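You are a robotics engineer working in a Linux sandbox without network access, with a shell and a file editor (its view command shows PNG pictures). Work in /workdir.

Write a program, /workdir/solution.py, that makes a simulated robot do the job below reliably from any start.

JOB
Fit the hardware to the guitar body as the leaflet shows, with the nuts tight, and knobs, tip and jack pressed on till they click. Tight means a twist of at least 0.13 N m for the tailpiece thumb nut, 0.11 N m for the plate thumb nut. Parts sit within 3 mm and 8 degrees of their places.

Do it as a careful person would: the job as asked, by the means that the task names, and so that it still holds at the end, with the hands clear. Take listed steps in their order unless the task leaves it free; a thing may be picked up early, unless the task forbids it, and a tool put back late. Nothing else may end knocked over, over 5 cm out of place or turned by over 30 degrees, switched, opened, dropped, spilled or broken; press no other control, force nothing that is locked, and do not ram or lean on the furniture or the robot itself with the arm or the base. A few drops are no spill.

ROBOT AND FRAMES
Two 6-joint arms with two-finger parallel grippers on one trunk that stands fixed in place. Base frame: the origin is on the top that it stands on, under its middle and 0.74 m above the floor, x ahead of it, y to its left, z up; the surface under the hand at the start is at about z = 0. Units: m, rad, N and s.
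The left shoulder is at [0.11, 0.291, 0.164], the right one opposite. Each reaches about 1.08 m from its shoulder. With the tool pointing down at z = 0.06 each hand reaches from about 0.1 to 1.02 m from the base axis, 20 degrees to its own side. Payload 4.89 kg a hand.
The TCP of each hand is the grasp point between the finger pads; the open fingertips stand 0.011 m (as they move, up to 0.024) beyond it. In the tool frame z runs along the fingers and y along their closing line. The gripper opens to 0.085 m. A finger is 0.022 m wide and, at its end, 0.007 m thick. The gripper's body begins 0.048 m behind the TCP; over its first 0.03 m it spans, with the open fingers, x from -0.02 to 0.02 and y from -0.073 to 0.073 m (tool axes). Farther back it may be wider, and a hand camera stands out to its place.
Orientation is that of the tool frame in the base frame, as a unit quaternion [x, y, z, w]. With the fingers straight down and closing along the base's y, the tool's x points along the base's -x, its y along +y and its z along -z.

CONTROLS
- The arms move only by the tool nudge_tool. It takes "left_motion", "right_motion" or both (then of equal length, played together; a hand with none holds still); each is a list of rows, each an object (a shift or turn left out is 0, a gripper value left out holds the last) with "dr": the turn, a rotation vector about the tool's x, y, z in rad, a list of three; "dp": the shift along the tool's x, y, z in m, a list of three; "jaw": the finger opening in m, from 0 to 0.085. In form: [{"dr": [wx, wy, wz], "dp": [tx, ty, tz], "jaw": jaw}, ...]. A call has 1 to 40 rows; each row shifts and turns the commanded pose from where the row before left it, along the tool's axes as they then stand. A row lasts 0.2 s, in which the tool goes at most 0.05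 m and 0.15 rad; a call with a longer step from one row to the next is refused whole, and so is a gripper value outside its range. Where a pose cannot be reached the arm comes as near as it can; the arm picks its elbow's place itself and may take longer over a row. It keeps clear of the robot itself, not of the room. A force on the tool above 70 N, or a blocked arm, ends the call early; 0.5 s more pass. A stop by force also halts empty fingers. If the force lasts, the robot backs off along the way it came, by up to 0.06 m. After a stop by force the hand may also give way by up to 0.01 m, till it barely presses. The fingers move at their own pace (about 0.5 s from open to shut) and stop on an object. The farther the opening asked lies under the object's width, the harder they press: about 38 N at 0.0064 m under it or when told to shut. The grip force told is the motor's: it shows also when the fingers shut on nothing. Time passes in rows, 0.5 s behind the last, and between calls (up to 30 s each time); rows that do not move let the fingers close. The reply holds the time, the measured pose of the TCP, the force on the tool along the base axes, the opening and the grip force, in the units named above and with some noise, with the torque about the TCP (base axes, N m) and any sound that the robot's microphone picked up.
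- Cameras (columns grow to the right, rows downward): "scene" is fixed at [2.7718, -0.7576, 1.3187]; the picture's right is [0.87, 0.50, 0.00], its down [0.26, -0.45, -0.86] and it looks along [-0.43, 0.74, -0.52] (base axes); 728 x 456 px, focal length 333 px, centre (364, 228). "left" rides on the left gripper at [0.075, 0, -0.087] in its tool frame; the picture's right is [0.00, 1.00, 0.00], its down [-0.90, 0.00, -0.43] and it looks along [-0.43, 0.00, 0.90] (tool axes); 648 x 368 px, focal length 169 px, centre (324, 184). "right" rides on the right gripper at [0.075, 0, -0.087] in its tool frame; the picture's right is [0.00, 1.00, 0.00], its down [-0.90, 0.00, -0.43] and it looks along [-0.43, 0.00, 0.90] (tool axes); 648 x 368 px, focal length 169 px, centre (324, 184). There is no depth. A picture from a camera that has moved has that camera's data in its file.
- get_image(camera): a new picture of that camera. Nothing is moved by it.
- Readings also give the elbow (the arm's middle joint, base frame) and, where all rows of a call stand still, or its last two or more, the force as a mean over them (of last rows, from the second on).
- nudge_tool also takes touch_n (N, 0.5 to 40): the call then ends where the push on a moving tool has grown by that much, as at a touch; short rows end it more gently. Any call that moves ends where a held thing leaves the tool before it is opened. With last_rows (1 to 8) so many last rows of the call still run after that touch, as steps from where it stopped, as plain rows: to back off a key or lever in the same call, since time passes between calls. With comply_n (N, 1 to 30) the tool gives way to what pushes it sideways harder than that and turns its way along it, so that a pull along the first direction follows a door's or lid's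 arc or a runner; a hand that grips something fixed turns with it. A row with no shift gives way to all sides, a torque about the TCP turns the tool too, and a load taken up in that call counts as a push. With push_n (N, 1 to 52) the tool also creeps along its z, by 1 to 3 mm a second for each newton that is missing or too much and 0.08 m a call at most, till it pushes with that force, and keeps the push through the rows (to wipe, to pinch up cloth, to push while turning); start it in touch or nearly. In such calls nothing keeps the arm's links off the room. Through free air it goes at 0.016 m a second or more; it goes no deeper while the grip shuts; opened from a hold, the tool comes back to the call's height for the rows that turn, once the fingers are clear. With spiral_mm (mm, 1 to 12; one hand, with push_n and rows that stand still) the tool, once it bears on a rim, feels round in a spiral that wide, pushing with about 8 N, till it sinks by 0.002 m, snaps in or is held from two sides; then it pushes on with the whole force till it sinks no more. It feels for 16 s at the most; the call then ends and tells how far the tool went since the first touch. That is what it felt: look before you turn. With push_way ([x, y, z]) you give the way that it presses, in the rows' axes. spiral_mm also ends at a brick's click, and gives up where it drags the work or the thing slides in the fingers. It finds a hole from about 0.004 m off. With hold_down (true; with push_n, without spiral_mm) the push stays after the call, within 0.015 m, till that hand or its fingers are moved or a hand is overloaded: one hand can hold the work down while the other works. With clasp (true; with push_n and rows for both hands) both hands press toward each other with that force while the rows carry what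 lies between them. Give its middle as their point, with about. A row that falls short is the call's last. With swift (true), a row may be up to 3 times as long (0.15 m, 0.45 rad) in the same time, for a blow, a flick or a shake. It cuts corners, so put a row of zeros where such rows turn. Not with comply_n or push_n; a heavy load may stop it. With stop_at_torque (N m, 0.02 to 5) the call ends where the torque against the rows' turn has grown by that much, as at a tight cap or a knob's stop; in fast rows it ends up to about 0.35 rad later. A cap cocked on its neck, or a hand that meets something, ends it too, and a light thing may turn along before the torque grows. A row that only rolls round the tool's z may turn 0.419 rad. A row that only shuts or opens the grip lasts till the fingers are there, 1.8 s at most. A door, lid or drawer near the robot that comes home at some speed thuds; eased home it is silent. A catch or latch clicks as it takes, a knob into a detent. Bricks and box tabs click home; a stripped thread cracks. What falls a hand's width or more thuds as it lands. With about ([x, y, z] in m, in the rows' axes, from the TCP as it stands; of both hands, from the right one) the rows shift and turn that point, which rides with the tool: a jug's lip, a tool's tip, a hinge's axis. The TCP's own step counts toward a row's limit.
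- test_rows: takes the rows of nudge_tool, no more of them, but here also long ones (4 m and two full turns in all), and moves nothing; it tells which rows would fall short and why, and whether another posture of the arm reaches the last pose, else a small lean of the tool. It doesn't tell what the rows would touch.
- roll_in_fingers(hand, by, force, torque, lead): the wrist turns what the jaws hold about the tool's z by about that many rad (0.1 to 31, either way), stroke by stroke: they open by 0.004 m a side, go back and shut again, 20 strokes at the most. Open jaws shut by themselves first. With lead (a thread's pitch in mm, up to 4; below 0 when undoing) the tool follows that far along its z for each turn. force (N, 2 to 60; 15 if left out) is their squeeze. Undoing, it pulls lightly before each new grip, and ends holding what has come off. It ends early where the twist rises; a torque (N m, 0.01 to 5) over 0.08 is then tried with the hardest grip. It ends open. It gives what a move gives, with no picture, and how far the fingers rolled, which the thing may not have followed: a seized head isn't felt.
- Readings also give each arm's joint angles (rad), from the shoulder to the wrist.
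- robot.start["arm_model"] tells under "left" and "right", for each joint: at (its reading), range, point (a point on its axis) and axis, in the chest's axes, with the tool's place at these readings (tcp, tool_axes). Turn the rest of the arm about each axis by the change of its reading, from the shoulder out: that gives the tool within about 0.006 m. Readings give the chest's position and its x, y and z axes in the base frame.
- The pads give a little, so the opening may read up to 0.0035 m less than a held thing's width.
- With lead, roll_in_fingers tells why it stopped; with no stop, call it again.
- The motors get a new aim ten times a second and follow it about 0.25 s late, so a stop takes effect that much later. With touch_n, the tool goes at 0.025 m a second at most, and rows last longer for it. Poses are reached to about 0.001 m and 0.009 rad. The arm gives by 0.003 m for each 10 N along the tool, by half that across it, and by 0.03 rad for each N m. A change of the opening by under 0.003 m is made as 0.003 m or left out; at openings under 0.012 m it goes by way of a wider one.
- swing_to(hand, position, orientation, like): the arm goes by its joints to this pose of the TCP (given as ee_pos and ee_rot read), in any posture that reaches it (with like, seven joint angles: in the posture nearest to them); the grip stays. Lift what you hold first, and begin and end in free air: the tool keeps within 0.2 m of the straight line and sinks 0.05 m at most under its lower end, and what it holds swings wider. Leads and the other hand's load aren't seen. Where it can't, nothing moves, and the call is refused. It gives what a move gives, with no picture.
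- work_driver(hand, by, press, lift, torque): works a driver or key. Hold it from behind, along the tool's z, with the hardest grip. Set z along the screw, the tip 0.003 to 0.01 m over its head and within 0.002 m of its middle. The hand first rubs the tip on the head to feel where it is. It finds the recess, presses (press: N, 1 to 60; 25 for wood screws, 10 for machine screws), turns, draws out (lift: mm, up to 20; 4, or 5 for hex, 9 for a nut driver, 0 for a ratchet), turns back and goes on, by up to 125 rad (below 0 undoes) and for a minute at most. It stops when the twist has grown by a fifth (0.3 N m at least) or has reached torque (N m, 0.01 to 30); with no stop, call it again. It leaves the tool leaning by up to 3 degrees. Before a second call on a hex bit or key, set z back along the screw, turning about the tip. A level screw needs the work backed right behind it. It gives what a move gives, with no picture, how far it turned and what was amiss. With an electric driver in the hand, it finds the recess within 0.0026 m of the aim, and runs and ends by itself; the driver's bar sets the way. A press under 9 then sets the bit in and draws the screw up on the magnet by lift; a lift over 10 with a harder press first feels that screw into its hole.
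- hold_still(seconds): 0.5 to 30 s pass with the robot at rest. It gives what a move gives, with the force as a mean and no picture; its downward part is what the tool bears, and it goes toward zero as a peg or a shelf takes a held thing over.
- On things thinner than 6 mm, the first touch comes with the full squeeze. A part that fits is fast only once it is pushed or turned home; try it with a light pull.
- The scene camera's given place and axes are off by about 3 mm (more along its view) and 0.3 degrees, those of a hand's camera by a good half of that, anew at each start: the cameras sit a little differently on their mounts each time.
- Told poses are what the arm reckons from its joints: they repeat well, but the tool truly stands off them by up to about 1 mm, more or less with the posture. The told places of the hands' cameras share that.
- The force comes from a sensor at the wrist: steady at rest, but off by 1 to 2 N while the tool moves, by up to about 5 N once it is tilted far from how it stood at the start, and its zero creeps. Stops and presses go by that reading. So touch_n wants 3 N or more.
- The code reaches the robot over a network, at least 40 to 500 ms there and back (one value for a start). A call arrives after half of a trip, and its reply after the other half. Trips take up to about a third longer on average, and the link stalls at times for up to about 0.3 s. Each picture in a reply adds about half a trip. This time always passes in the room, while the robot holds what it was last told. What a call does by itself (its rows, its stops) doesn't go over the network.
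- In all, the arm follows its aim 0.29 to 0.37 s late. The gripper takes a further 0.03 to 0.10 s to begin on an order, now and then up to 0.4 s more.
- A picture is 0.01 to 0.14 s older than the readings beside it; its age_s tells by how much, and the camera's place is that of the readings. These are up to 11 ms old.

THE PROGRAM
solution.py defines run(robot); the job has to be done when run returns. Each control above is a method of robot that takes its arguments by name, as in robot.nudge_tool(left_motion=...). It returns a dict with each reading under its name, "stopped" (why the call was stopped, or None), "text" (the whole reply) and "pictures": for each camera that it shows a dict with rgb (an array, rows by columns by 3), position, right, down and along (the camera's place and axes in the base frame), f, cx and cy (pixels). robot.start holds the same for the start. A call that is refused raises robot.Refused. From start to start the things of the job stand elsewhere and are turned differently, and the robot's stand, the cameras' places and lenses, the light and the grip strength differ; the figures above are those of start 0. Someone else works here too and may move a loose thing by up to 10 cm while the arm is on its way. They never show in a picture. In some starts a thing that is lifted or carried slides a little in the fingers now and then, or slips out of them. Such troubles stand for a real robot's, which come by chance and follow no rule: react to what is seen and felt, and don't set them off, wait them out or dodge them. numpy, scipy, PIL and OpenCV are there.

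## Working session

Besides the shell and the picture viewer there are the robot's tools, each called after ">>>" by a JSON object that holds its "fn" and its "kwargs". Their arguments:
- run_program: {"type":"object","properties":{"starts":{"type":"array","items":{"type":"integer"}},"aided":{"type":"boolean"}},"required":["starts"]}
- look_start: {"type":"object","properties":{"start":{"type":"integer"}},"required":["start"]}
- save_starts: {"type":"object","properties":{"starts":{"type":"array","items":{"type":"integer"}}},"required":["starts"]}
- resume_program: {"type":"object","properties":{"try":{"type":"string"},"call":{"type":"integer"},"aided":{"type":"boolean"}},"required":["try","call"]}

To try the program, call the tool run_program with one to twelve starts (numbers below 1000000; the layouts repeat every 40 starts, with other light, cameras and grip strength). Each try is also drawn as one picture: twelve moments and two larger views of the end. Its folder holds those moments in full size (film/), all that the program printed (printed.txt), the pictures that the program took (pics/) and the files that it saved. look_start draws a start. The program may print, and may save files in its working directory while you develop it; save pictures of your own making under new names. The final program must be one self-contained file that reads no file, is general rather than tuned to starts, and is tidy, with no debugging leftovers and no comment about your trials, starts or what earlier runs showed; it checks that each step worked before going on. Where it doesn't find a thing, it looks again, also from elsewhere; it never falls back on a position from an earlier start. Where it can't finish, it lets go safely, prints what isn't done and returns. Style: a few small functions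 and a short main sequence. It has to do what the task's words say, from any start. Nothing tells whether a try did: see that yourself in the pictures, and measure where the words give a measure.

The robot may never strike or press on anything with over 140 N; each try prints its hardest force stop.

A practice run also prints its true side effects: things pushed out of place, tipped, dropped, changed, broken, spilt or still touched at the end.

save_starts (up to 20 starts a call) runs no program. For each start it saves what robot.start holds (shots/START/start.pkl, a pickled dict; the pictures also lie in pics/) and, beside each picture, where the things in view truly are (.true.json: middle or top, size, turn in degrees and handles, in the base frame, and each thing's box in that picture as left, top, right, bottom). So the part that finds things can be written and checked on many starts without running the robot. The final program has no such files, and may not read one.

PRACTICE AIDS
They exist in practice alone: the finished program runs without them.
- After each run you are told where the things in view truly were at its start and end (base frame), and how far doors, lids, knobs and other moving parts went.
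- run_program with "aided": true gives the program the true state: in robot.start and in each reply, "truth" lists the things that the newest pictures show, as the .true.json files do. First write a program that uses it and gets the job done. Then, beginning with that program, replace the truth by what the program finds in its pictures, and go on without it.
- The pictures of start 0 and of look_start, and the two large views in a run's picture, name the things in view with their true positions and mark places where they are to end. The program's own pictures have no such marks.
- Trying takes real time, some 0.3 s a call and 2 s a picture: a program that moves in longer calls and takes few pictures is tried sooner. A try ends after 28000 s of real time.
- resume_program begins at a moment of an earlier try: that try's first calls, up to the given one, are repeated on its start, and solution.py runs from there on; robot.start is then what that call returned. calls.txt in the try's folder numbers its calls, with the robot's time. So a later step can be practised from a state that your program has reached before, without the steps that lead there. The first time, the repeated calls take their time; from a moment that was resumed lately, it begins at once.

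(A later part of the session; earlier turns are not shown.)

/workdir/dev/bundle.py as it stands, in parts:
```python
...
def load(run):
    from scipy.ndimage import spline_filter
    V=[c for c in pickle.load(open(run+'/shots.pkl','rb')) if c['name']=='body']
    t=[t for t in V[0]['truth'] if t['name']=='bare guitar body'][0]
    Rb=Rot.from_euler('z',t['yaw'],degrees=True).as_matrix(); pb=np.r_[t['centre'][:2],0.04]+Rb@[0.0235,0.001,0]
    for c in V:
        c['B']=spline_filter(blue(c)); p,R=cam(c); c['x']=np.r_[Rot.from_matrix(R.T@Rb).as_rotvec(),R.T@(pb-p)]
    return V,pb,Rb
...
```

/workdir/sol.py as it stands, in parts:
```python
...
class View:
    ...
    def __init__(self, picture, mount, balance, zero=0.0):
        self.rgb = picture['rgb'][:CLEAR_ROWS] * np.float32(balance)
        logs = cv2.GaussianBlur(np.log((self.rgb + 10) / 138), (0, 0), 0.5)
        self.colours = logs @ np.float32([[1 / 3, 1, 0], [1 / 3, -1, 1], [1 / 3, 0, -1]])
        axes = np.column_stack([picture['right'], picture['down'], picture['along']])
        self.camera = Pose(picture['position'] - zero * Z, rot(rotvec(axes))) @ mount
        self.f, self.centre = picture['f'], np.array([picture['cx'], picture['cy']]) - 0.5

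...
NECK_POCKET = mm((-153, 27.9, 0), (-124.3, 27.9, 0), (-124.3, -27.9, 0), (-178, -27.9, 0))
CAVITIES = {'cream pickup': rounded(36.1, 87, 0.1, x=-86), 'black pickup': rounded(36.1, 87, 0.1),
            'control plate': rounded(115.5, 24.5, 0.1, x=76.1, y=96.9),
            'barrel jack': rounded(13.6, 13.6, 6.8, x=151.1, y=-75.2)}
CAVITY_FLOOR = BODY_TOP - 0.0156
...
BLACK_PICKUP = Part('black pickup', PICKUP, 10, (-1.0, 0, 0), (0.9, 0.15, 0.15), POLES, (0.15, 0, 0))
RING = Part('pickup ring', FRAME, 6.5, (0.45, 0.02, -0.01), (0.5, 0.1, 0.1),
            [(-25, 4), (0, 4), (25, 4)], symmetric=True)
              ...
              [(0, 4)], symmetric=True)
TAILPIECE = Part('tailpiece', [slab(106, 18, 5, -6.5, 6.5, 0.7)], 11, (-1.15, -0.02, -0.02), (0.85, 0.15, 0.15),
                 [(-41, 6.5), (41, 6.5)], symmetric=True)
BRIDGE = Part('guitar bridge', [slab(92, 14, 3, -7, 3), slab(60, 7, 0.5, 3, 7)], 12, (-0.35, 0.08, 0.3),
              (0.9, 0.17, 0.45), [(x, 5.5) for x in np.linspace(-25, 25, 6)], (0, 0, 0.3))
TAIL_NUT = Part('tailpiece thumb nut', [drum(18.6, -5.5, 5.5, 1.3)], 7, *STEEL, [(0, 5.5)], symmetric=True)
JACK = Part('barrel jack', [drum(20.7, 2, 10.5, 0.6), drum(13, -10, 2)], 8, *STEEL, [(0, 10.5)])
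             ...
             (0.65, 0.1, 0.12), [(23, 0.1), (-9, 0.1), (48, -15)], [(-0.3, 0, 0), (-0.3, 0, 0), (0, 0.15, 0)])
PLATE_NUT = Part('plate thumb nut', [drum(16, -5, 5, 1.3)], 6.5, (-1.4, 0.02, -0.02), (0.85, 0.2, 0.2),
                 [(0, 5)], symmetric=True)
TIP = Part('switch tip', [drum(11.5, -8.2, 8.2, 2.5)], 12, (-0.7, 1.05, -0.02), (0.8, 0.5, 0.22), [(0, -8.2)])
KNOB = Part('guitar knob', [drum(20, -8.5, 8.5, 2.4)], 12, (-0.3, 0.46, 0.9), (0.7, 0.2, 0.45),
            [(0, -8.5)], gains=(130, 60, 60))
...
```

```bash
cd /workdir && cat src/h_fit.py
```

```text
# ---------------------------------------------------------------- fitting

PATIENCE = 1600     # seconds for one part


def stands_ready(bench, part, pose):
    """Whether the left hand can fit a part from where it is."""
    upright = part.standing(pose, floor_under(bench, part, pose))
    return (arm_for(bench, pose.p) is bench.left and abs(pose.p[2] - upright.p[2]) < 5 * MM
            and pose.R[2, 2] > 0.9 and max(abs(pose.R[2] * part.size)[:2]) < 6 * MM
            and any(hindrance(bench, plain_grip(part, frame)) < 1 for frame in footing(part, upright)))


def hover(bench, seat, put):
    """Brings the hand over a pose in the body's frame, and sees to it that the body is still where it was."""
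    bench.travel(bench.left, (bench.body @ put).at_height(TRAVEL_Z))
    body, share = bench.match_body(bench.left.look())
    if share < 0.5 or np.linalg.norm(body @ put.p - bench.body @ put.p) > 2 * MM:
        bench.track_body()
        bench.travel(bench.left, (bench.body @ put).at_height(TRAVEL_Z))
    bench.left.settle(bench.body @ put + (seat.rise + 8 * MM) * Z)


def insert(bench, seat, pose):
    """Takes a part that stands upright, lowers it onto its seat and lets it go. Returns where it should lie now."""
    arm, part = bench.left, seat.part
    pose = measure(bench, part, pose)
    options = [[plain_grip(part, frame), plain_grip(part, bench.body @ seat.landing @ level(0 * Z, turn))]
               for frame in footing(part, pose) for turn in ([frame.yaw - pose.yaw] if part is PLATE else [0, np.pi])]
    options.sort(key=lambda poses: (hindrance(bench, poses[0]) // 0.04, sum(abs(arm.wrist_turn(p)) > 2 for p in poses)))
    take, put = bench.choose(arm, options)
    put = bench.body.inv() @ put @ Pose((take.inv() @ pick_up(bench, arm, take, part, pose).p) * [1, 0, 1])
    hover(bench, seat, put)
    put = bench.body @ put
    short = arm.touch(put, 3 * MM)
    if MM < short < seat.rise - 1.5 * MM and arm.holding:
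        short = arm.touch(put, 3 * MM, force=10)
    allowed = np.clip(seat.rise - 3 * MM, 1.5 * MM, 8 * MM)
    if short > allowed and arm.holding:
        arm.push(10, 3, spiral_mm=3)
        allowed = 8 * MM if arm.stopped else allowed
    if arm.holding and arm.pose.p[2] - put.p[2] > allowed:
        raise Trouble(f'the {part.name} did not go onto its seat')
    release(arm)
    return bench.body @ seat.landing


def feel_top(bench, seat, forces=()):
    """How far the part on a seat stands above its home, at the worse of its ends, after presses with these forces."""
    bench.track_body()
    home = bench.body @ seat.home
    return max((bench.feel(home @ [x, 0, seat.part.top], home.yaw, forces) for x in {-seat.probe, seat.probe}), key=abs)


def press(bench, seat, proud):
    """Presses a part harder and harder till it clicks, and afresh if it jams."""
    for _ in range(3):
        feel_top(bench, seat, (15, 25, 35, 45, 52))
        if bench.left.fastened:
            return


def screw(bench, seat, proud):
    """Runs a nut down its stud till it is tight, and tries it with a twist. One that is upside down only slides down."""
    arm, place, down = bench.left, bench.body @ seat.home + proud * Z, proud < 1.5 * MM
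    close_on(bench, arm, plain_grip(seat.part, level(place.p)))
    lowest = arm.pose.p[2] - proud + MM
    for turn in [12] if down else [31] * 6:
        arm.call(arm.robot.roll_in_fingers, hand='left', by=turn, torque=0.2, lead=0.8)
        stopped = arm.stopped
        arm.go(pointing_down([*arm.pose.p[:2], max(arm.pose.p[2], lowest)], twist_and_lean(arm.pose.R @ DOWN)[0]))
        if stopped:
            arm.jaw(0)
            arm.nudge([{'dr': [0, 0, 0.05]}] * 6, stop_at_torque=0.15)
            arm.fastened = bool(arm.stopped)
            if arm.fastened:
                break
    release(arm)
    if down and not arm.fastened:
        raise Trouble(f'the {seat.part.name} does not take the thread', place @ Pose(R=rot(np.pi * X)))


class Seat:
    """Where a part goes, from measures in mm in the body's frame.

    Its top ends at the height top. It meets the rim of its seat, goes on freely by rise, and is then fastened over the
    way drive. Its height is felt at the distance probe to either side.
    """

    def __init__(self, part, u, v, yaw, top, rise, drive=0, fasten=None, probe=0):
        self.part, self.fasten = part, fasten
        self.rise, self.drive, self.probe = mm(rise, drive, probe)
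        self.home = level(mm(u, v, top) - part.top * Z, np.radians(yaw))
        self.landing = self.home + self.drive * Z


SEATS = [Seat(CREAM_PICKUP, -86, 0, 90, 12.4, 15.6),
         Seat(BLACK_PICKUP, 0, 0, 90, 12.4, 15.6),
         *(Seat(RING, u, 0, 90, 8.2, 12.4, probe=56) for u in (0, -86)),
         *(Seat(COLLAR, 46, v, 90, 8.2, 21, probe=15) for v in (-37, 37)),
         Seat(TAILPIECE, 96, 0, 90, 16.2, 22.5),
         Seat(BRIDGE, 46, 0, 90, 22, 13),
         *(Seat(TAIL_NUT, 96, v, 90, 27.5, 3.5, 5.7, screw) for v in (-41, 41)),
         Seat(JACK, 151.1, -75.2, 90, 9.4, 6.2, 4.9, press),
         Seat(PLATE, 76, 97, 180, 2.7, 11, probe=91.5),
         *(Seat(PLATE_NUT, u, 97, 0, 12.8, 3.4, 4.8, screw) for u in (0, 152)),
         Seat(TIP, 29, 97, 0, 24.6, 5.5, 5.8, press),
         *(Seat(KNOB, u, 97, 0, 22.6, 11, 1.3, press) for u in (56, 88, 120))]


def make_fast(bench, seat):
    """Feels for the part on its seat, and fastens it if it lies there. Returns whether it is home and fast."""
    proud = feel_top(bench, seat)
    if proud > seat.drive + 1.3 * MM:
        proud = feel_top(bench, seat, [12])
    if seat.fasten and not bench.left.fastened and -1.3 * MM < proud < seat.drive + 1.5 * MM:
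        seat.fasten(bench, seat, proud)
        proud = feel_top(bench, seat)
    return abs(proud) < 1.3 * MM and (bench.left.fastened or not seat.fasten)


def fit_part(bench, seat):
    """Finds, fits and checks one part, and goes on from where it is if that fails."""
    part, last, troubles, began = seat.part, None, 0, bench.left.time
    bench.overview, bench.misses, bench.left.fastened = [], [], False
    while troubles < 12 and max(bench.left.time, bench.right.time) < began + PATIENCE:
        try:
            if troubles:
                last = let_go(bench) or last
                bench.track_body()
            bench.overview = bench.overview or overview(bench, part)
            if last and last.R[2, 2] > 0 and near(last.p, [bench.body @ seat.home.p]) and make_fast(bench, seat):
                return bench.note(bench.fitted + [seat])
            last = find(bench, part, last)
            if not last:
                break
            if hemmed_in(bench, part, last):
                last = make_room(bench, part, last)
            elif troubles % 4 < 3 and stands_ready(bench, part, last):
                last = insert(bench, seat, last)
            else:
                last = relay(bench, part, last)
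            troubles = 0
        except Trouble as trouble:
            print(f'Trying again: {trouble}.')
            last, troubles = trouble.place or last, troubles + 1
    raise Trouble(f'the {part.name} could not be found or fitted')


def check_loose_parts(bench):
    """Feels once more for the parts that nothing holds down, and puts them back if they have been disturbed."""
    for seat in SEATS:
        if seat.part in (CREAM_PICKUP, BLACK_PICKUP, RING, BRIDGE) and not make_fast(bench, seat):
            bench.note([other for other in bench.fitted if other is not seat])
            fit_part(bench, seat)


def tidy_up(bench):
    let_go(bench)
    if bench.leaflet:
        bench.slide_leaflet(bench.leaflet_home)
    bench.rest(bench.left)
    bench.rest(bench.right)


def run(robot):
    bench = Bench(robot)
    try:
        bench.prepare()
        for seat in SEATS:
            fit_part(bench, seat)
        check_loose_parts(bench)
    except Trouble as trouble:
        print(f'Stopped: {trouble}.')
    try:
        tidy_up(bench)
    except Trouble as trouble:
        print(f'Not tidied up: {trouble}.')
    missing = [seat.part.name for seat in SEATS if seat not in bench.fitted]
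    print(f'Not fitted: {", ".join(missing)}.' if missing else 'All parts are fitted and checked.')
```

```bash
mkdir -p /workdir/dev/ends && cd /workdir/dev && cat > ends/036.txt <<'EOF'
66: bare guitar body middle [0.554, 0.271, 0.034], turned 91.0 degrees; cream pickup middle [0.555, 0.21, 0.042], turned 91.0 degrees; pickup ring middle [0.553, 0.294, 0.048], turned 91.0 degrees; black pickup middle [0.554, 0.295, 0.042], turned 91.0 degrees; pickup ring middle [0.555, 0.21, 0.048], turned 91.0 degrees; guitar bridge middle [0.554, 0.342, 0.059], turned -89.0 degrees; tailpiece middle [0.551, 0.392, 0.053], turned -89.0 degrees; control plate middle [0.455, 0.371, 0.048], turned 91.0 degrees; tailpiece thumb nut middle [0.593, 0.393, 0.065], turned -166.0 degrees; tailpiece thumb nut middle [0.511, 0.391, 0.065], turned 91.0 degrees; barrel jack middle [0.626, 0.448, 0.043], turned -66.0 degrees; plate thumb nut middle [0.454, 0.446, 0.051], turned -4.0 degrees; guitar knob middle [0.455, 0.383, 0.058], turned 98.0 degrees; guitar knob middle [0.455, 0.351, 0.058], turned -179.0 degrees; guitar knob middle [0.454, 0.415, 0.058], turned -178.0 degrees
67: bare guitar body middle [0.559, 0.214, 0.034], turned 91.0 degrees; cream pickup middle [0.562, 0.153, 0.042], turned -89.0 degrees; pickup ring middle [0.56, 0.238, 0.048], turned -89.0 degrees; black pickup middle [0.56, 0.239, 0.042], turned 91.0 degrees; pickup ring middle [0.562, 0.153, 0.048], turned -89.0 degrees; guitar bridge middle [0.557, 0.285, 0.059], turned -89.0 degrees; tailpiece middle [0.557, 0.335, 0.053], turned -89.0 degrees; control plate middle [0.46, 0.312, 0.048], turned 91.0 degrees; tailpiece thumb nut middle [0.515, 0.334, 0.065], turned -32.0 degrees; tailpiece thumb nut middle [0.597, 0.336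, 0.065], turned -121.0 degrees; barrel jack middle [0.63, 0.392, 0.042], turned -36.0 degrees; plate thumb nut middle [0.458, 0.389, 0.051], turned -15.0 degrees; guitar knob middle [0.459, 0.356, 0.058], turned 140.0 degrees; guitar knob middle [0.46, 0.292, 0.058], turned -61.0 degrees; guitar knob middle [0.46, 0.324, 0.058], turned -144.0 degrees
68: bare guitar body middle [0.595, 0.179, 0.034], turned 90.0 degrees; cream pickup middle [0.595, 0.117, 0.042], turned 90.0 degrees; pickup ring middle [0.596, 0.202, 0.048], turned 90.0 degrees; black pickup middle [0.596, 0.203, 0.042], turned 90.0 degrees; pickup ring middle [0.595, 0.117, 0.048], turned -90.0 degrees; guitar bridge middle [0.595, 0.249, 0.059], turned 90.0 degrees; tailpiece middle [0.596, 0.299, 0.053], turned -90.0 degrees; control plate middle [0.499, 0.28, 0.048], turned 89.0 degrees; tailpiece thumb nut middle [0.636, 0.3, 0.065], turned 120.0 degrees; tailpiece thumb nut middle [0.554, 0.3, 0.065], turned 84.0 degrees; barrel jack middle [0.671, 0.354, 0.042], turned -69.0 degrees; guitar knob middle [0.499, 0.292, 0.058], turned 178.0 degrees; guitar knob middle [0.498, 0.26, 0.058], turned 179.0 degrees; guitar knob middle [0.499, 0.324, 0.058], turned 48.0 degrees
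69: bare guitar body middle [0.63, 0.216, 0.034], turned 91.0 degrees; cream pickup middle [0.632, 0.155, 0.042], turned 91.0 degrees; pickup ring middle [0.633, 0.155, 0.048], turned 91.0 degrees; black pickup middle [0.631, 0.24, 0.042], turned 91.0 degrees; pickup ring middle [0.631, 0.239, 0.048], turned 91.0 degrees; guitar bridge middle [0.629, 0.286, 0.059], turned -89.0 degrees; tailpiece middle [0.629, 0.336, 0.053], turned -89.0 degrees; control plate middle [0.532, 0.316, 0.048], turned 90.0 degrees; tailpiece thumb nut middle [0.67, 0.337, 0.065], turned 60.0 degrees; tailpiece thumb nut middle [0.588, 0.336, 0.065], turned 147.0 degrees; guitar knob middle [0.532, 0.296, 0.058], turned -179.0 degrees; guitar knob middle [0.532, 0.36, 0.058], turned 151.0 degrees; guitar knob middle [0.532, 0.328, 0.058], turned 68.0 degrees
75: bare guitar body middle [0.613, 0.265, 0.034], turned 93.0 degrees; cream pickup middle [0.616, 0.205, 0.042], turned 93.0 degrees; pickup ring middle [0.616, 0.204, 0.048], turned 93.0 degrees; black pickup middle [0.613, 0.289, 0.042], turned 93.0 degrees; pickup ring middle [0.614, 0.288, 0.048], turned 93.0 degrees; guitar bridge middle [0.609, 0.336, 0.059], turned 93.0 degrees; tailpiece middle [0.606, 0.386, 0.053], turned 93.0 degrees; control plate middle [0.511, 0.361, 0.048], turned 93.0 degrees; tailpiece thumb nut middle [0.566, 0.384, 0.065], turned 154.0 degrees; tailpiece thumb nut middle [0.648, 0.388, 0.065], turned -127.0 degrees; barrel jack middle [0.679, 0.444, 0.042], turned 71.0 degrees; guitar knob middle [0.51, 0.373, 0.058], turned -177.0 degrees; guitar knob middle [0.512, 0.341, 0.058], turned -178.0 degrees; guitar knob middle [0.509, 0.405, 0.058], turned -177.0 degrees
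77: bare guitar body middle [0.579, 0.322, 0.034], turned 90.0 degrees; cream pickup middle [0.579, 0.261, 0.042], turned 90.0 degrees; pickup ring middle [0.58, 0.26, 0.048], turned 90.0 degrees; black pickup middle [0.579, 0.347, 0.042], turned 90.0 degrees; pickup ring middle [0.58, 0.346, 0.048], turned 90.0 degrees; guitar bridge middle [0.579, 0.393, 0.059], turned 89.0 degrees; tailpiece middle [0.58, 0.443, 0.053], turned -90.0 degrees; control plate middle [0.482, 0.424, 0.048], turned 90.0 degrees; tailpiece thumb nut middle [0.539, 0.444, 0.065], turned -177.0 degrees; tailpiece thumb nut middle [0.621, 0.443, 0.065], turned 61.0 degrees; barrel jack middle [0.655, 0.498, 0.043], turned -116.0 degrees; guitar knob middle [0.482, 0.404, 0.058], turned -47.0 degrees; guitar knob middle [0.483, 0.468, 0.058], turned -97.0 degrees; guitar knob middle [0.483, 0.436, 0.058], turned 180.0 degrees
122: bare guitar body middle [0.558, 0.274, 0.034], turned 90.0 degrees; cream pickup middle [0.558, 0.212, 0.042], turned 90.0 degrees; pickup ring middle [0.558, 0.213, 0.048], turned 91.0 degrees; black pickup middle [0.558, 0.298, 0.042], turned 90.0 degrees; pickup ring middle [0.558, 0.298, 0.048], turned -90.0 degrees; guitar bridge middle [0.558, 0.345, 0.059], turned 90.0 degrees; tailpiece middle [0.557, 0.395, 0.053], turned -90.0 degrees; control plate middle [0.461, 0.374, 0.048], turned 90.0 degrees; tailpiece thumb nut middle [0.516, 0.395, 0.065], turned 61.0 degrees; tailpiece thumb nut middle [0.598, 0.395, 0.065], turned 161.0 degrees; barrel jack middle [0.632, 0.451, 0.042], turned 1.0 degrees; guitar knob middle [0.461, 0.386, 0.058], turned 97.0 degrees; guitar knob middle [0.461, 0.354, 0.058], turned 35.0 degrees; guitar knob middle [0.461, 0.418, 0.058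], turned 179.0 degrees
83: bare guitar body middle [0.614, 0.224, 0.034], turned 91.0 degrees; cream pickup middle [0.616, 0.163, 0.042], turned -88.0 degrees; pickup ring middle [0.616, 0.162, 0.048], turned 91.0 degrees; black pickup middle [0.614, 0.248, 0.042], turned -89.0 degrees; pickup ring middle [0.615, 0.247, 0.048], turned 91.0 degrees; guitar bridge middle [0.613, 0.294, 0.059], turned -89.0 degrees; tailpiece middle [0.612, 0.344, 0.053], turned -89.0 degrees; control plate middle [0.515, 0.323, 0.048], turned 91.0 degrees; tailpiece thumb nut middle [0.652, 0.346, 0.065], turned -75.0 degrees; tailpiece thumb nut middle [0.57, 0.344, 0.065], turned 37.0 degrees; barrel jack middle [0.685, 0.402, 0.042], turned 70.0 degrees; guitar knob middle [0.513, 0.367, 0.058], turned -174.0 degrees; guitar knob middle [0.515, 0.303, 0.058], turned 121.0 degrees; guitar knob middle [0.514, 0.335, 0.058], turned -179.0 degrees
84: bare guitar body middle [0.63, 0.228, 0.034], turned 88.0 degrees; cream pickup middle [0.627, 0.167, 0.042], turned 88.0 degrees; pickup ring middle [0.63, 0.252, 0.048], turned 88.0 degrees; black pickup middle [0.63, 0.253, 0.042], turned -92.0 degrees; pickup ring middle [0.627, 0.167, 0.048], turned -92.0 degrees; guitar bridge middle [0.631, 0.299, 0.059], turned 88.0 degrees; tailpiece middle [0.633, 0.349, 0.053], turned 88.0 degrees; control plate middle [0.535, 0.333, 0.048], turned 88.0 degrees; tailpiece thumb nut middle [0.675, 0.348, 0.065], turned 11.0 degrees; tailpiece thumb nut middle [0.593, 0.351, 0.065], turned 158.0 degrees; barrel jack middle [0.71, 0.402, 0.042], turned 66.0 degrees; plate thumb nut middle [0.534, 0.256, 0.051], turned 161.0 degrees; guitar knob middle [0.536, 0.345, 0.058], turned 107.0 degrees; guitar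 knob middle [0.535, 0.313, 0.058], turned -1.0 degrees; guitar knob middle [0.537, 0.376, 0.058], turned -164.0 degrees
86: bare guitar body middle [0.628, 0.217, 0.034], turned 88.0 degrees; cream pickup middle [0.627, 0.156, 0.042], turned 88.0 degrees; pickup ring middle [0.63, 0.24, 0.048], turned 88.0 degrees; black pickup middle [0.629, 0.241, 0.042], turned 88.0 degrees; pickup ring middle [0.627, 0.156, 0.048], turned 88.0 degrees; guitar bridge middle [0.631, 0.287, 0.059], turned 88.0 degrees; tailpiece middle [0.632, 0.337, 0.053], turned 89.0 degrees; control plate middle [0.534, 0.321, 0.048], turned 88.0 degrees; tailpiece thumb nut middle [0.59, 0.339, 0.065], turned -43.0 degrees; tailpiece thumb nut middle [0.672, 0.336, 0.065], turned -30.0 degrees; barrel jack middle [0.708, 0.39, 0.042], turned -52.0 degrees; guitar knob middle [0.536, 0.364, 0.058], turned 178.0 degrees; guitar knob middle [0.534, 0.301, 0.058], turned 10.0 degrees; guitar knob middle [0.535, 0.333, 0.058], turned -92.0 degrees
88: bare guitar body middle [0.561, 0.265, 0.034], turned 90.0 degrees; cream pickup middle [0.56, 0.205, 0.042], turned 90.0 degrees; pickup ring middle [0.561, 0.206, 0.048], turned 90.0 degrees; black pickup middle [0.561, 0.29, 0.042], turned 90.0 degrees; pickup ring middle [0.56, 0.289, 0.048], turned 90.0 degrees; guitar bridge middle [0.561, 0.336, 0.059], turned -90.0 degrees; tailpiece middle [0.56, 0.386, 0.053], turned 90.0 degrees; control plate middle [0.463, 0.366, 0.048], turned 90.0 degrees; tailpiece thumb nut middle [0.519, 0.386, 0.065], turned 137.0 degrees; tailpiece thumb nut middle [0.601, 0.386, 0.065], turned 79.0 degrees; barrel jack middle [0.635, 0.441, 0.042], turned -67.0 degrees; guitar knob middle [0.463, 0.378, 0.058], turned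 124.0 degrees; guitar knob middle [0.463, 0.346, 0.058], turned 179.0 degrees
91: bare guitar body middle [0.6, 0.224, 0.034], turned 90.0 degrees; cream pickup middle [0.6, 0.163, 0.042], turned -90.0 degrees; pickup ring middle [0.599, 0.248, 0.048], turned 90.0 degrees; black pickup middle [0.6, 0.248, 0.042], turned 90.0 degrees; pickup ring middle [0.6, 0.163, 0.048], turned 90.0 degrees; guitar bridge middle [0.599, 0.295, 0.059], turned 91.0 degrees; tailpiece middle [0.6, 0.345, 0.053], turned 90.0 degrees; control plate middle [0.502, 0.325, 0.048], turned 90.0 degrees; tailpiece thumb nut middle [0.559, 0.345, 0.065], turned -72.0 degrees; tailpiece thumb nut middle [0.641, 0.345, 0.065], turned 12.0 degrees; barrel jack middle [0.674, 0.4, 0.042], turned 4.0 degrees; plate thumb nut middle [0.502, 0.401, 0.051], turned -159.0 degrees; guitar knob middle [0.502, 0.305, 0.058], turned -112.0 degrees; guitar knob middle [0.502, 0.337, 0.058], turned -179.0 degrees; guitar knob middle [0.502, 0.369, 0.058], turned -179.0 degrees
EOF
cat > ends.py <<'EOF'
import re,sys,json,glob,numpy as np,cv2
run=sys.argv[1]
S={'cream pickup':[(-86,0)],'black pickup':[(0,0)],'pickup ring':[(0,0),(-86,0)],'guitar bridge':[(46,0)],'tailpiece':[(96,0)],'control plate':[(76,97)],
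'tailpiece thumb nut':[(96,-41),(96,41)],'barrel jack':[(151,-75)],'plate thumb nut':[(0,97),(152,97)],'guitar knob':[(56,97),(88,97),(120,97)]}
tiles=[]
for line in open(f'ends/{run}.txt'):
    st,rest=line.split(':',1)
    th=[(n.strip(),np.array(eval(p)),float(a)) for n,p,a in re.findall(r'([a-z ]+) middle (\[[^\]]*\]), turned (-?[\d.]+)',rest)]
    b=th[0]; a=np.radians(b[2]); u=np.array([np.cos(a),np.sin(a)]); v=np.array([-u[1],u[0]]); o=b[1][:2]+0.0245*u
    worst=0;wa=0
    for n,p,an in th[1:]:
        if n not in S: continue
        q=np.array([(p[:2]-o)@u,(p[:2]-o)@v])*1e3
        e=min(np.hypot(*(q-s)) for s in S[n]); worst=max(worst,e)
        if n in('cream pickup','black pickup','pickup ring','guitar bridge','tailpiece','control plate'): wa=max(wa,abs((an-b[2]+90)%180-90))
    print(st,len(th)-1,'parts listed; worst place %.1f mm, worst turn %.0f deg'%(worst,wa))
    fs=sorted(glob.glob(f'../runs/{run}_start{st}/pics/*_left.json'),key=lambda f:int(f.split('/')[-1].split('_')[0]))
    best=[]
    for f in fs[-9:]:
        d=json.load(open(f)); 
        g=lambda *k:[d[x] for x in k if x in d][0]
        C=np.array(g('position')); R=np.array([g('right'),g('down'),g('along')])
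        U,V=np.meshgrid(np.arange(-130,195,.6),np.arange(-110,135,.6))
        P=np.dstack([o[0]+(U*u[0]+V*v[0])/1e3,o[1]+(U*u[1]+V*v[1])/1e3,np.full(U.shape,.055)])
        c=(P-C)@R.T; x=d['cx']+d['f']*c[...,0]/c[...,2]-.5; y=d['cy']+d['f']*c[...,1]/c[...,2]-.5
        ok=(c[...,2]>0)&(x>0)&(x<648)&(y>0)&(y<215)
        best.append((ok.mean()*min(1,.2/np.linalg.norm(C-[*(o+.05*u+.03*v),.05])),f,x,y))
    s,f,x,y=max(best,key=lambda t:t[0])
    im=cv2.remap(cv2.imread(f[:-4]+'png'),x.astype('f4'),y.astype('f4'),cv2.INTER_CUBIC)[::-1].copy()
    cv2.putText(im,st+' '+f.split('/')[-1][:-10]+'/'+fs[-1].split('/')[-1][:-10],(4,18),0,.6,(0,255,255),2); tiles.append(im)
while len(tiles)%6: tiles.append(tiles[0]*0)
for k in range(0,len(tiles),6):
    cv2.imwrite(f'../pics/end{k//6}.png',np.vstack([np.hstack(tiles[k:k+3]),np.hstack(tiles[k+3:k+6])]))
EOF
python3 ends.py 036
```

```text
66 14 parts listed; worst place 1.6 mm, worst turn 0 deg
67 14 parts listed; worst place 2.0 mm, worst turn 0 deg
68 13 parts listed; worst place 1.8 mm, worst turn 1 deg
69 12 parts listed; worst place 2.1 mm, worst turn 1 deg
75 13 parts listed; worst place 2.7 mm, worst turn 0 deg
77 13 parts listed; worst place 1.8 mm, worst turn 1 deg
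122 13 parts listed; worst place 1.8 mm, worst turn 1 deg
83 13 parts listed; worst place 2.1 mm, worst turn 1 deg
84 14 parts listed; worst place 2.0 mm, worst turn 0 deg
86 13 parts listed; worst place 1.9 mm, worst turn 1 deg
88 12 parts listed; worst place 2.5 mm, worst turn 0 deg
91 14 parts listed; worst place 1.1 mm, worst turn 1 deg
```

View /workdir/pics/end0.png

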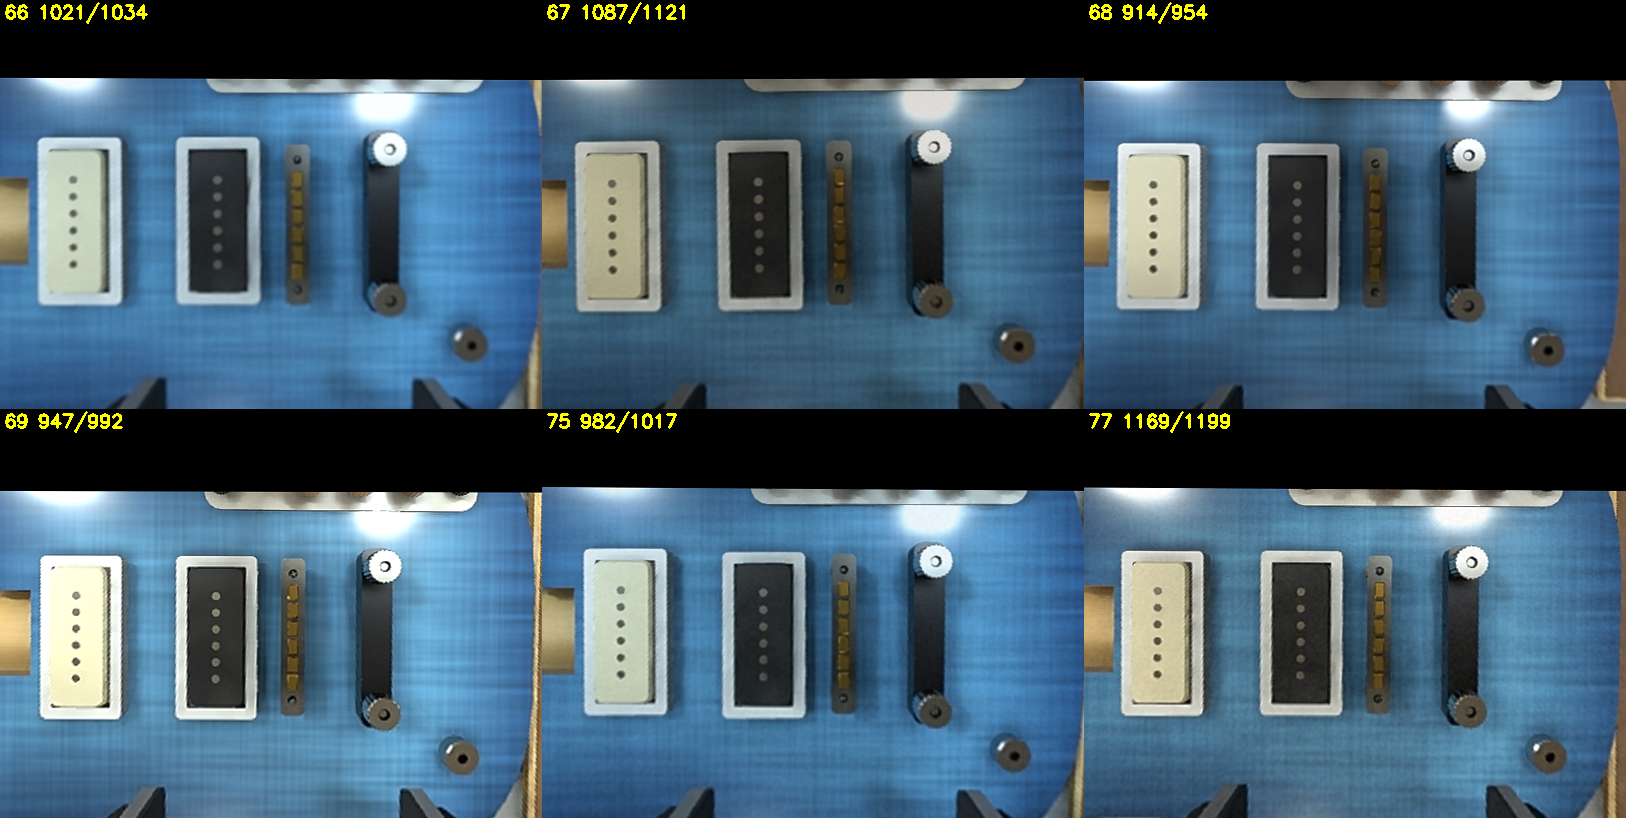

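View /workdir/pics/end1.png

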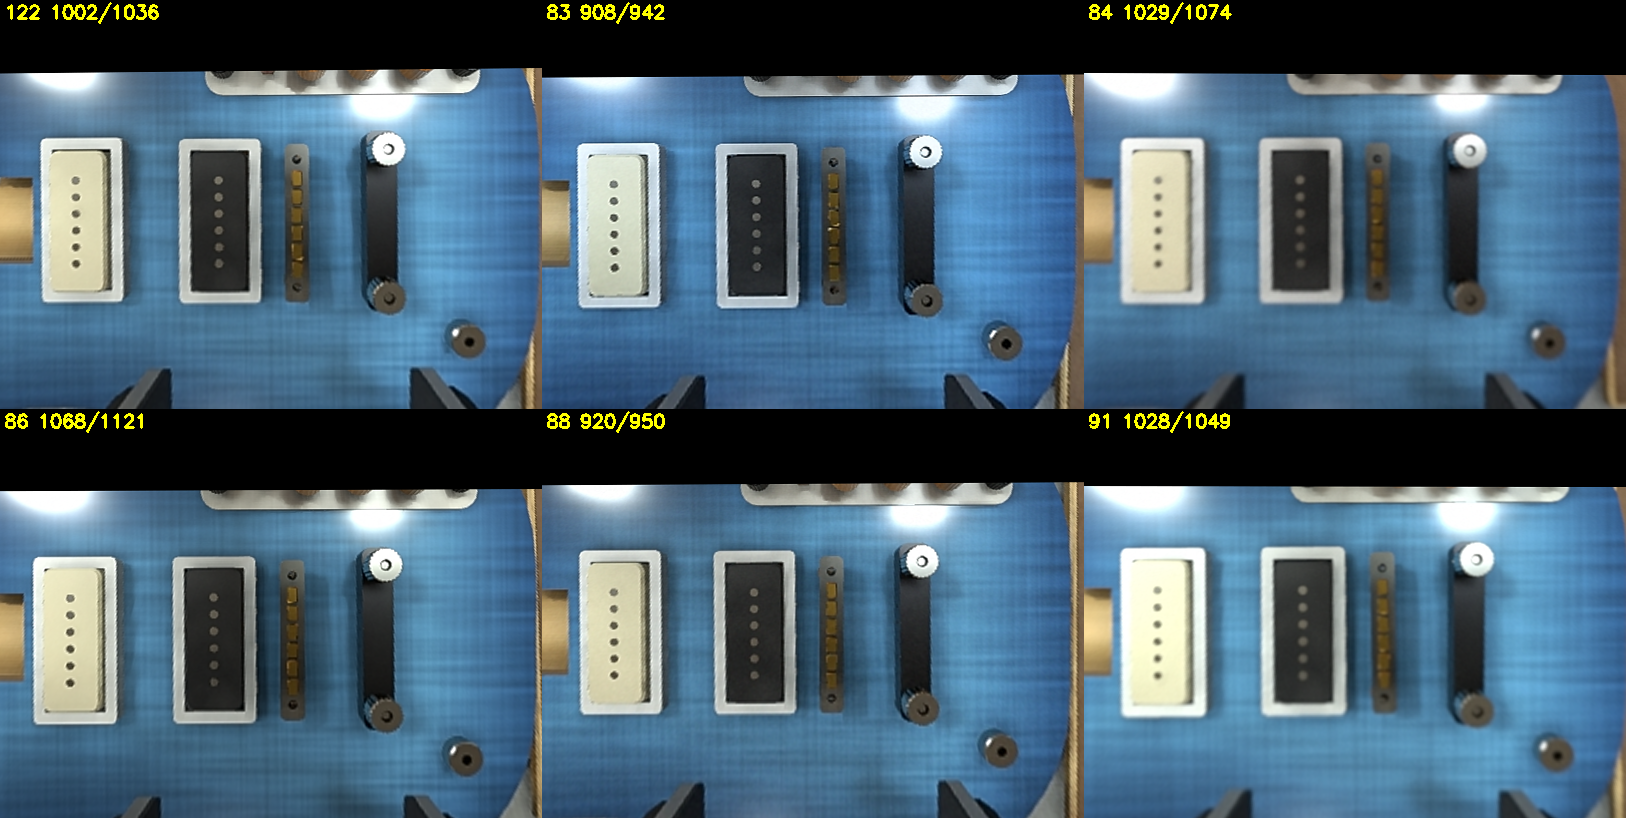

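```bash
cd /workdir/dev && cat > ends2.py <<'EOF'
import re,sys,json,glob,numpy as np,cv2
run=sys.argv[1]
tiles=[]
for line in open(f'ends/{run}.txt'):
    st,rest=line.split(':',1)
    n,p,a=re.findall(r'([a-z ]+) middle (\[[^\]]*\]), turned (-?[\d.]+)',rest)[0]
    a=np.radians(float(a)); u=np.array([np.cos(a),np.sin(a)]); v=np.array([-u[1],u[0]]); o=np.array(eval(p))[:2]+0.0245*u
    fs=sorted(glob.glob(f'../runs/{run}_start{st}/pics/*_left.json'),key=lambda f:int(f.split('/')[-1].split('_')[0]))
    best=[]
    for f in fs[-15:]:
        d=json.load(open(f))
        C=np.array(d['position']); R=np.array([d['right'],d['down'],d['along']])
        U,V=np.meshgrid(np.arange(-30,180,.4),np.arange(55,140,.4))
        P=np.dstack([o[0]+(U*u[0]+V*v[0])/1e3,o[1]+(U*u[1]+V*v[1])/1e3,np.full(U.shape,.055)])
        c=(P-C)@R.T; x=d['cx']+d['f']*c[...,0]/c[...,2]-.5; y=d['cy']+d['f']*c[...,1]/c[...,2]-.5
        ok=(c[...,2]>0)&(x>0)&(x<648)&(y>0)&(y<215)
        best.append((ok.mean()**3*min(1,.15/np.linalg.norm(C-[*(o+.076*u+.097*v),.05])),f,x,y))
    s,f,x,y=max(best,key=lambda t:t[0])
    im=cv2.remap(cv2.imread(f[:-4]+'png'),x.astype('f4'),y.astype('f4'),cv2.INTER_CUBIC)[::-1].copy()
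    cv2.putText(im,st+' '+f.split('/')[-1][:-10]+'/'+fs[-1].split('/')[-1][:-10],(4,18),0,.6,(0,255,255),2); tiles.append(im)
while len(tiles)%3: tiles.append(tiles[0]*0)
cv2.imwrite('../pics/end2.png',np.vstack([np.hstack(tiles[k:k+3]) for k in range(0,len(tiles),3)]))
EOF
python3 ends2.py 036; cat ../runs/036_start86/printed.txt; grep -n -i "stop\|force" ../runs/036_start86/calls.txt | head
```

```text
Trying again: the fingers did not close on a part.
All parts are fitted and checked.
```

View /workdir/pics/end2.png

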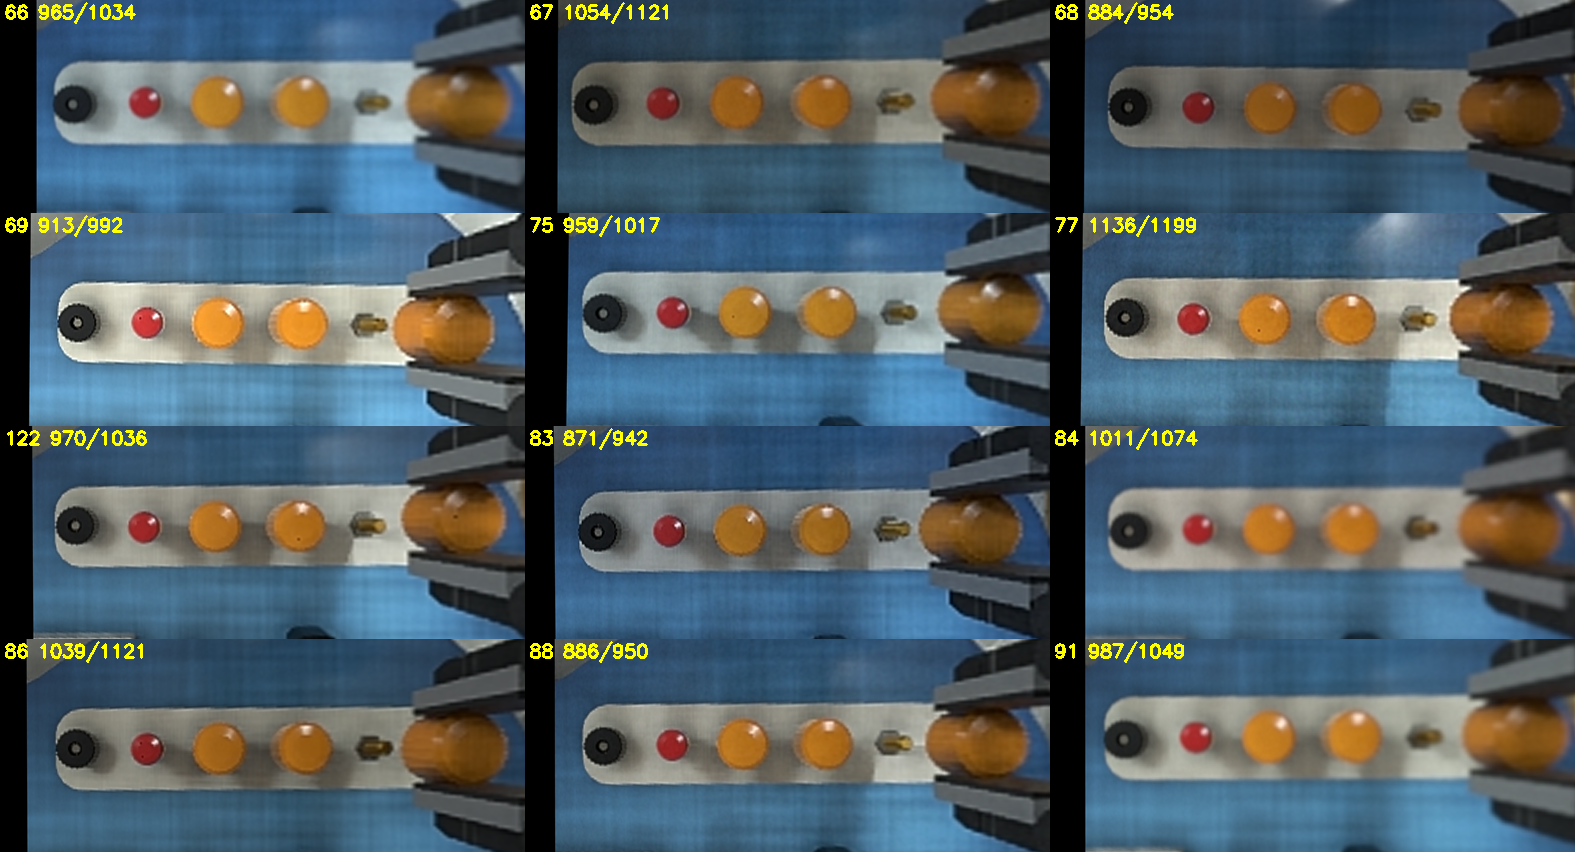

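```bash
cd /workdir/dev && cat > ends3.py <<'EOF'
import re,sys,json,glob,numpy as np,cv2
run=sys.argv[1]
tiles=[]
for line in open(f'ends/{run}.txt'):
    st,rest=line.split(':',1)
    n,p,a=re.findall(r'([a-z ]+) middle (\[[^\]]*\]), turned (-?[\d.]+)',rest)[0]
    a=np.radians(float(a)); u=np.array([np.cos(a),np.sin(a)]); v=np.array([-u[1],u[0]]); o=np.array(eval(p))[:2]+0.0245*u
    fs=sorted(glob.glob(f'../runs/{run}_start{st}/pics/*_left.json'),key=lambda f:int(f.split('/')[-1].split('_')[0]))
    best=[]
    for k,f in enumerate(fs[-13:]):
        d=json.load(open(f))
        C=np.array(d['position']); R=np.array([d['right'],d['down'],d['along']])
        U,V=np.meshgrid(np.arange(-30,180,.4),np.arange(55,140,.4))
        P=np.dstack([o[0]+(U*u[0]+V*v[0])/1e3,o[1]+(U*u[1]+V*v[1])/1e3,np.full(U.shape,.055)])
        c=(P-C)@R.T; x=d['cx']+d['f']*c[...,0]/c[...,2]-.5; y=d['cy']+d['f']*c[...,1]/c[...,2]-.5
        ok=(c[...,2]>0)&(x>0)&(x<648)&(y>0)&(y<215)
        m=(U>105)&(U<165)&(abs(V-97)<14)
        best.append((ok[m].mean()**3*min(1,.15/np.linalg.norm(C-[*(o+.136*u+.097*v),.05]))*(1+.2*k),f,x,y))
    s,f,x,y=max(best,key=lambda t:t[0])
    im=cv2.remap(cv2.imread(f[:-4]+'png'),x.astype('f4'),y.astype('f4'),cv2.INTER_CUBIC)[::-1].copy()
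    cv2.putText(im,st+' '+f.split('/')[-1][:-10]+'/'+fs[-1].split('/')[-1][:-10],(4,18),0,.6,(0,255,255),2); tiles.append(im)
while len(tiles)%3: tiles.append(tiles[0]*0)
cv2.imwrite('../pics/end2.png',np.vstack([np.hstack(tiles[k:k+3]) for k in range(0,len(tiles),3)]))
EOF
python3 ends3.py 036
```

```text
(no output)
```

View /workdir/pics/end2.png

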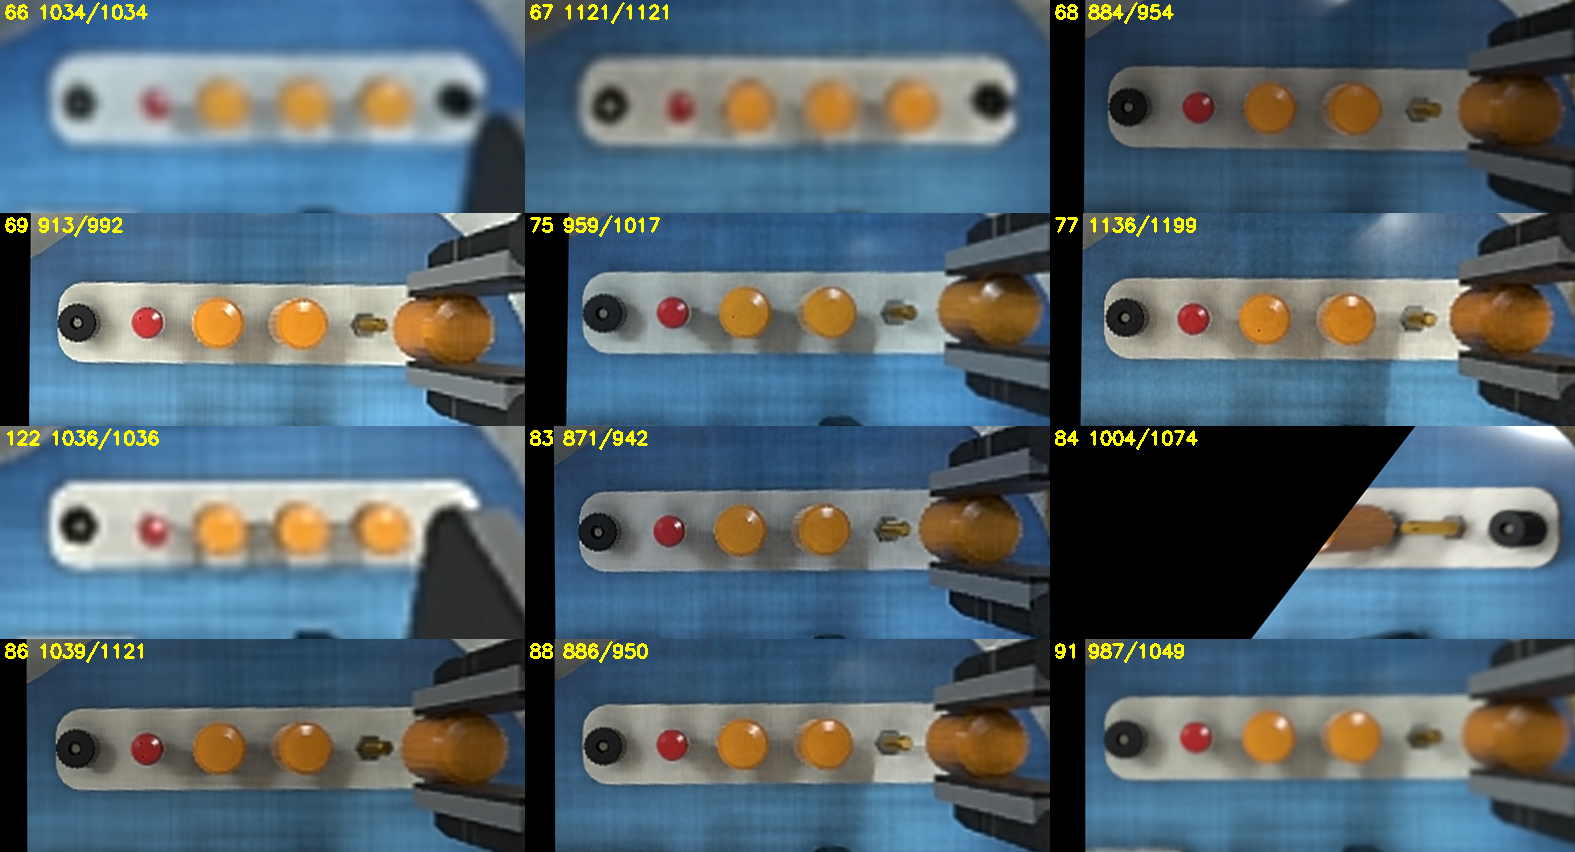

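```bash
cd /workdir/dev && sed -i 's/fs\[-13:\]/fs[-10:]/; s/(y<215)/(y<300)/' ends3.py && python3 ends3.py 036
```

```text
(no output)
```

View /workdir/pics/end2.png

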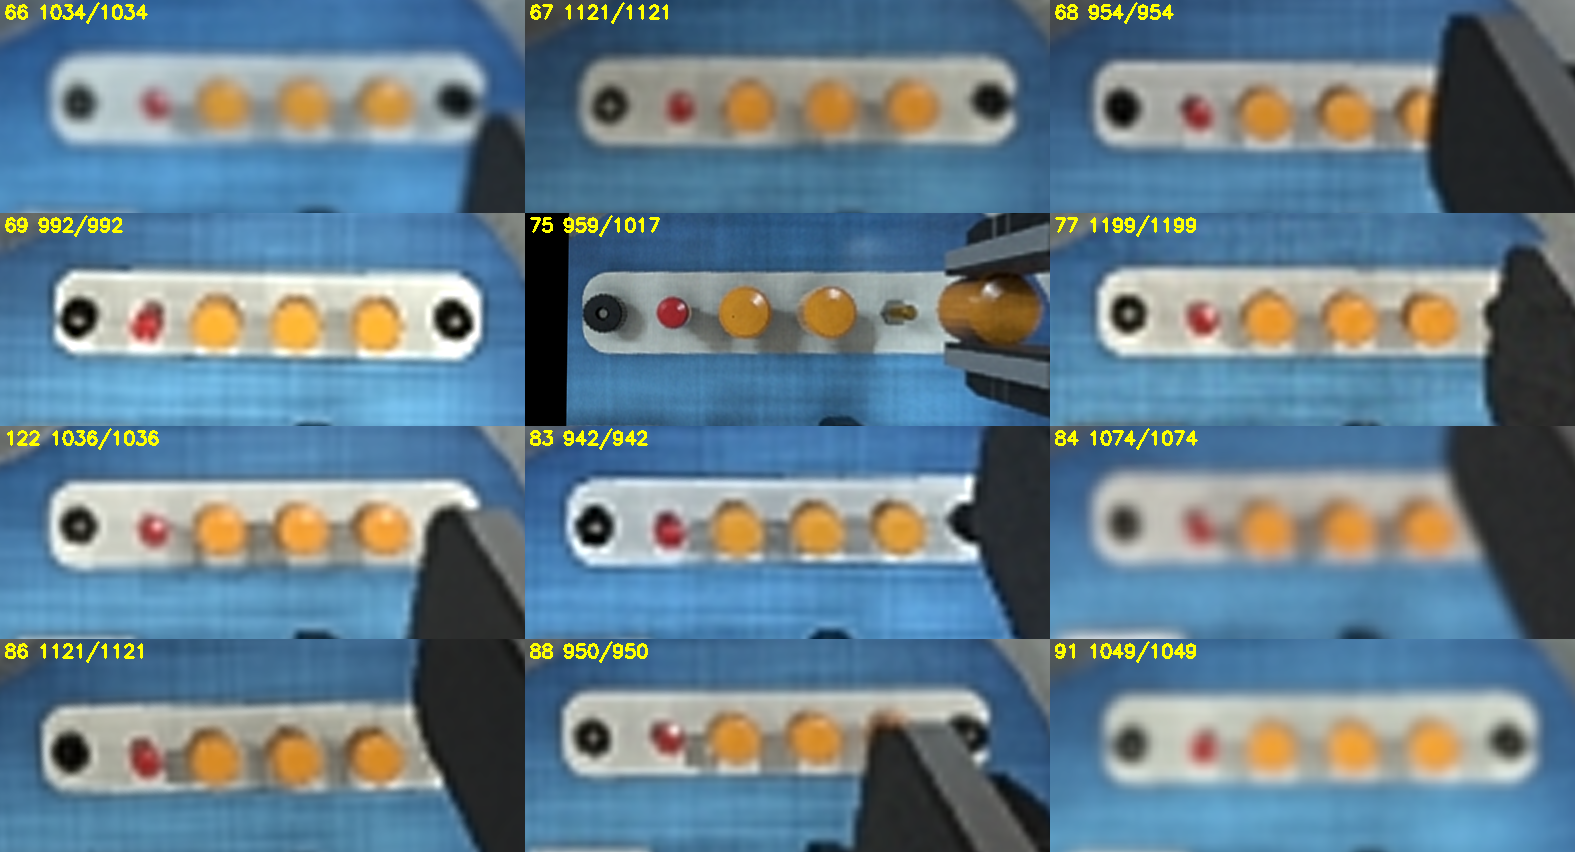

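```bash
cd /workdir; ls runs | tail -30
```

```text
034_start14
034_start15
034_start17
034_start19
034_start22
034_start23
034_start24
034_start5
035_start0
035_start1
035_start10
035_start14
035_start17
035_start19
035_start22
035_start23
035_start24
035_start5
036_start122
036_start66
036_start67
036_start68
036_start69
036_start75
036_start77
036_start83
036_start84
036_start86
036_start88
036_start91
```

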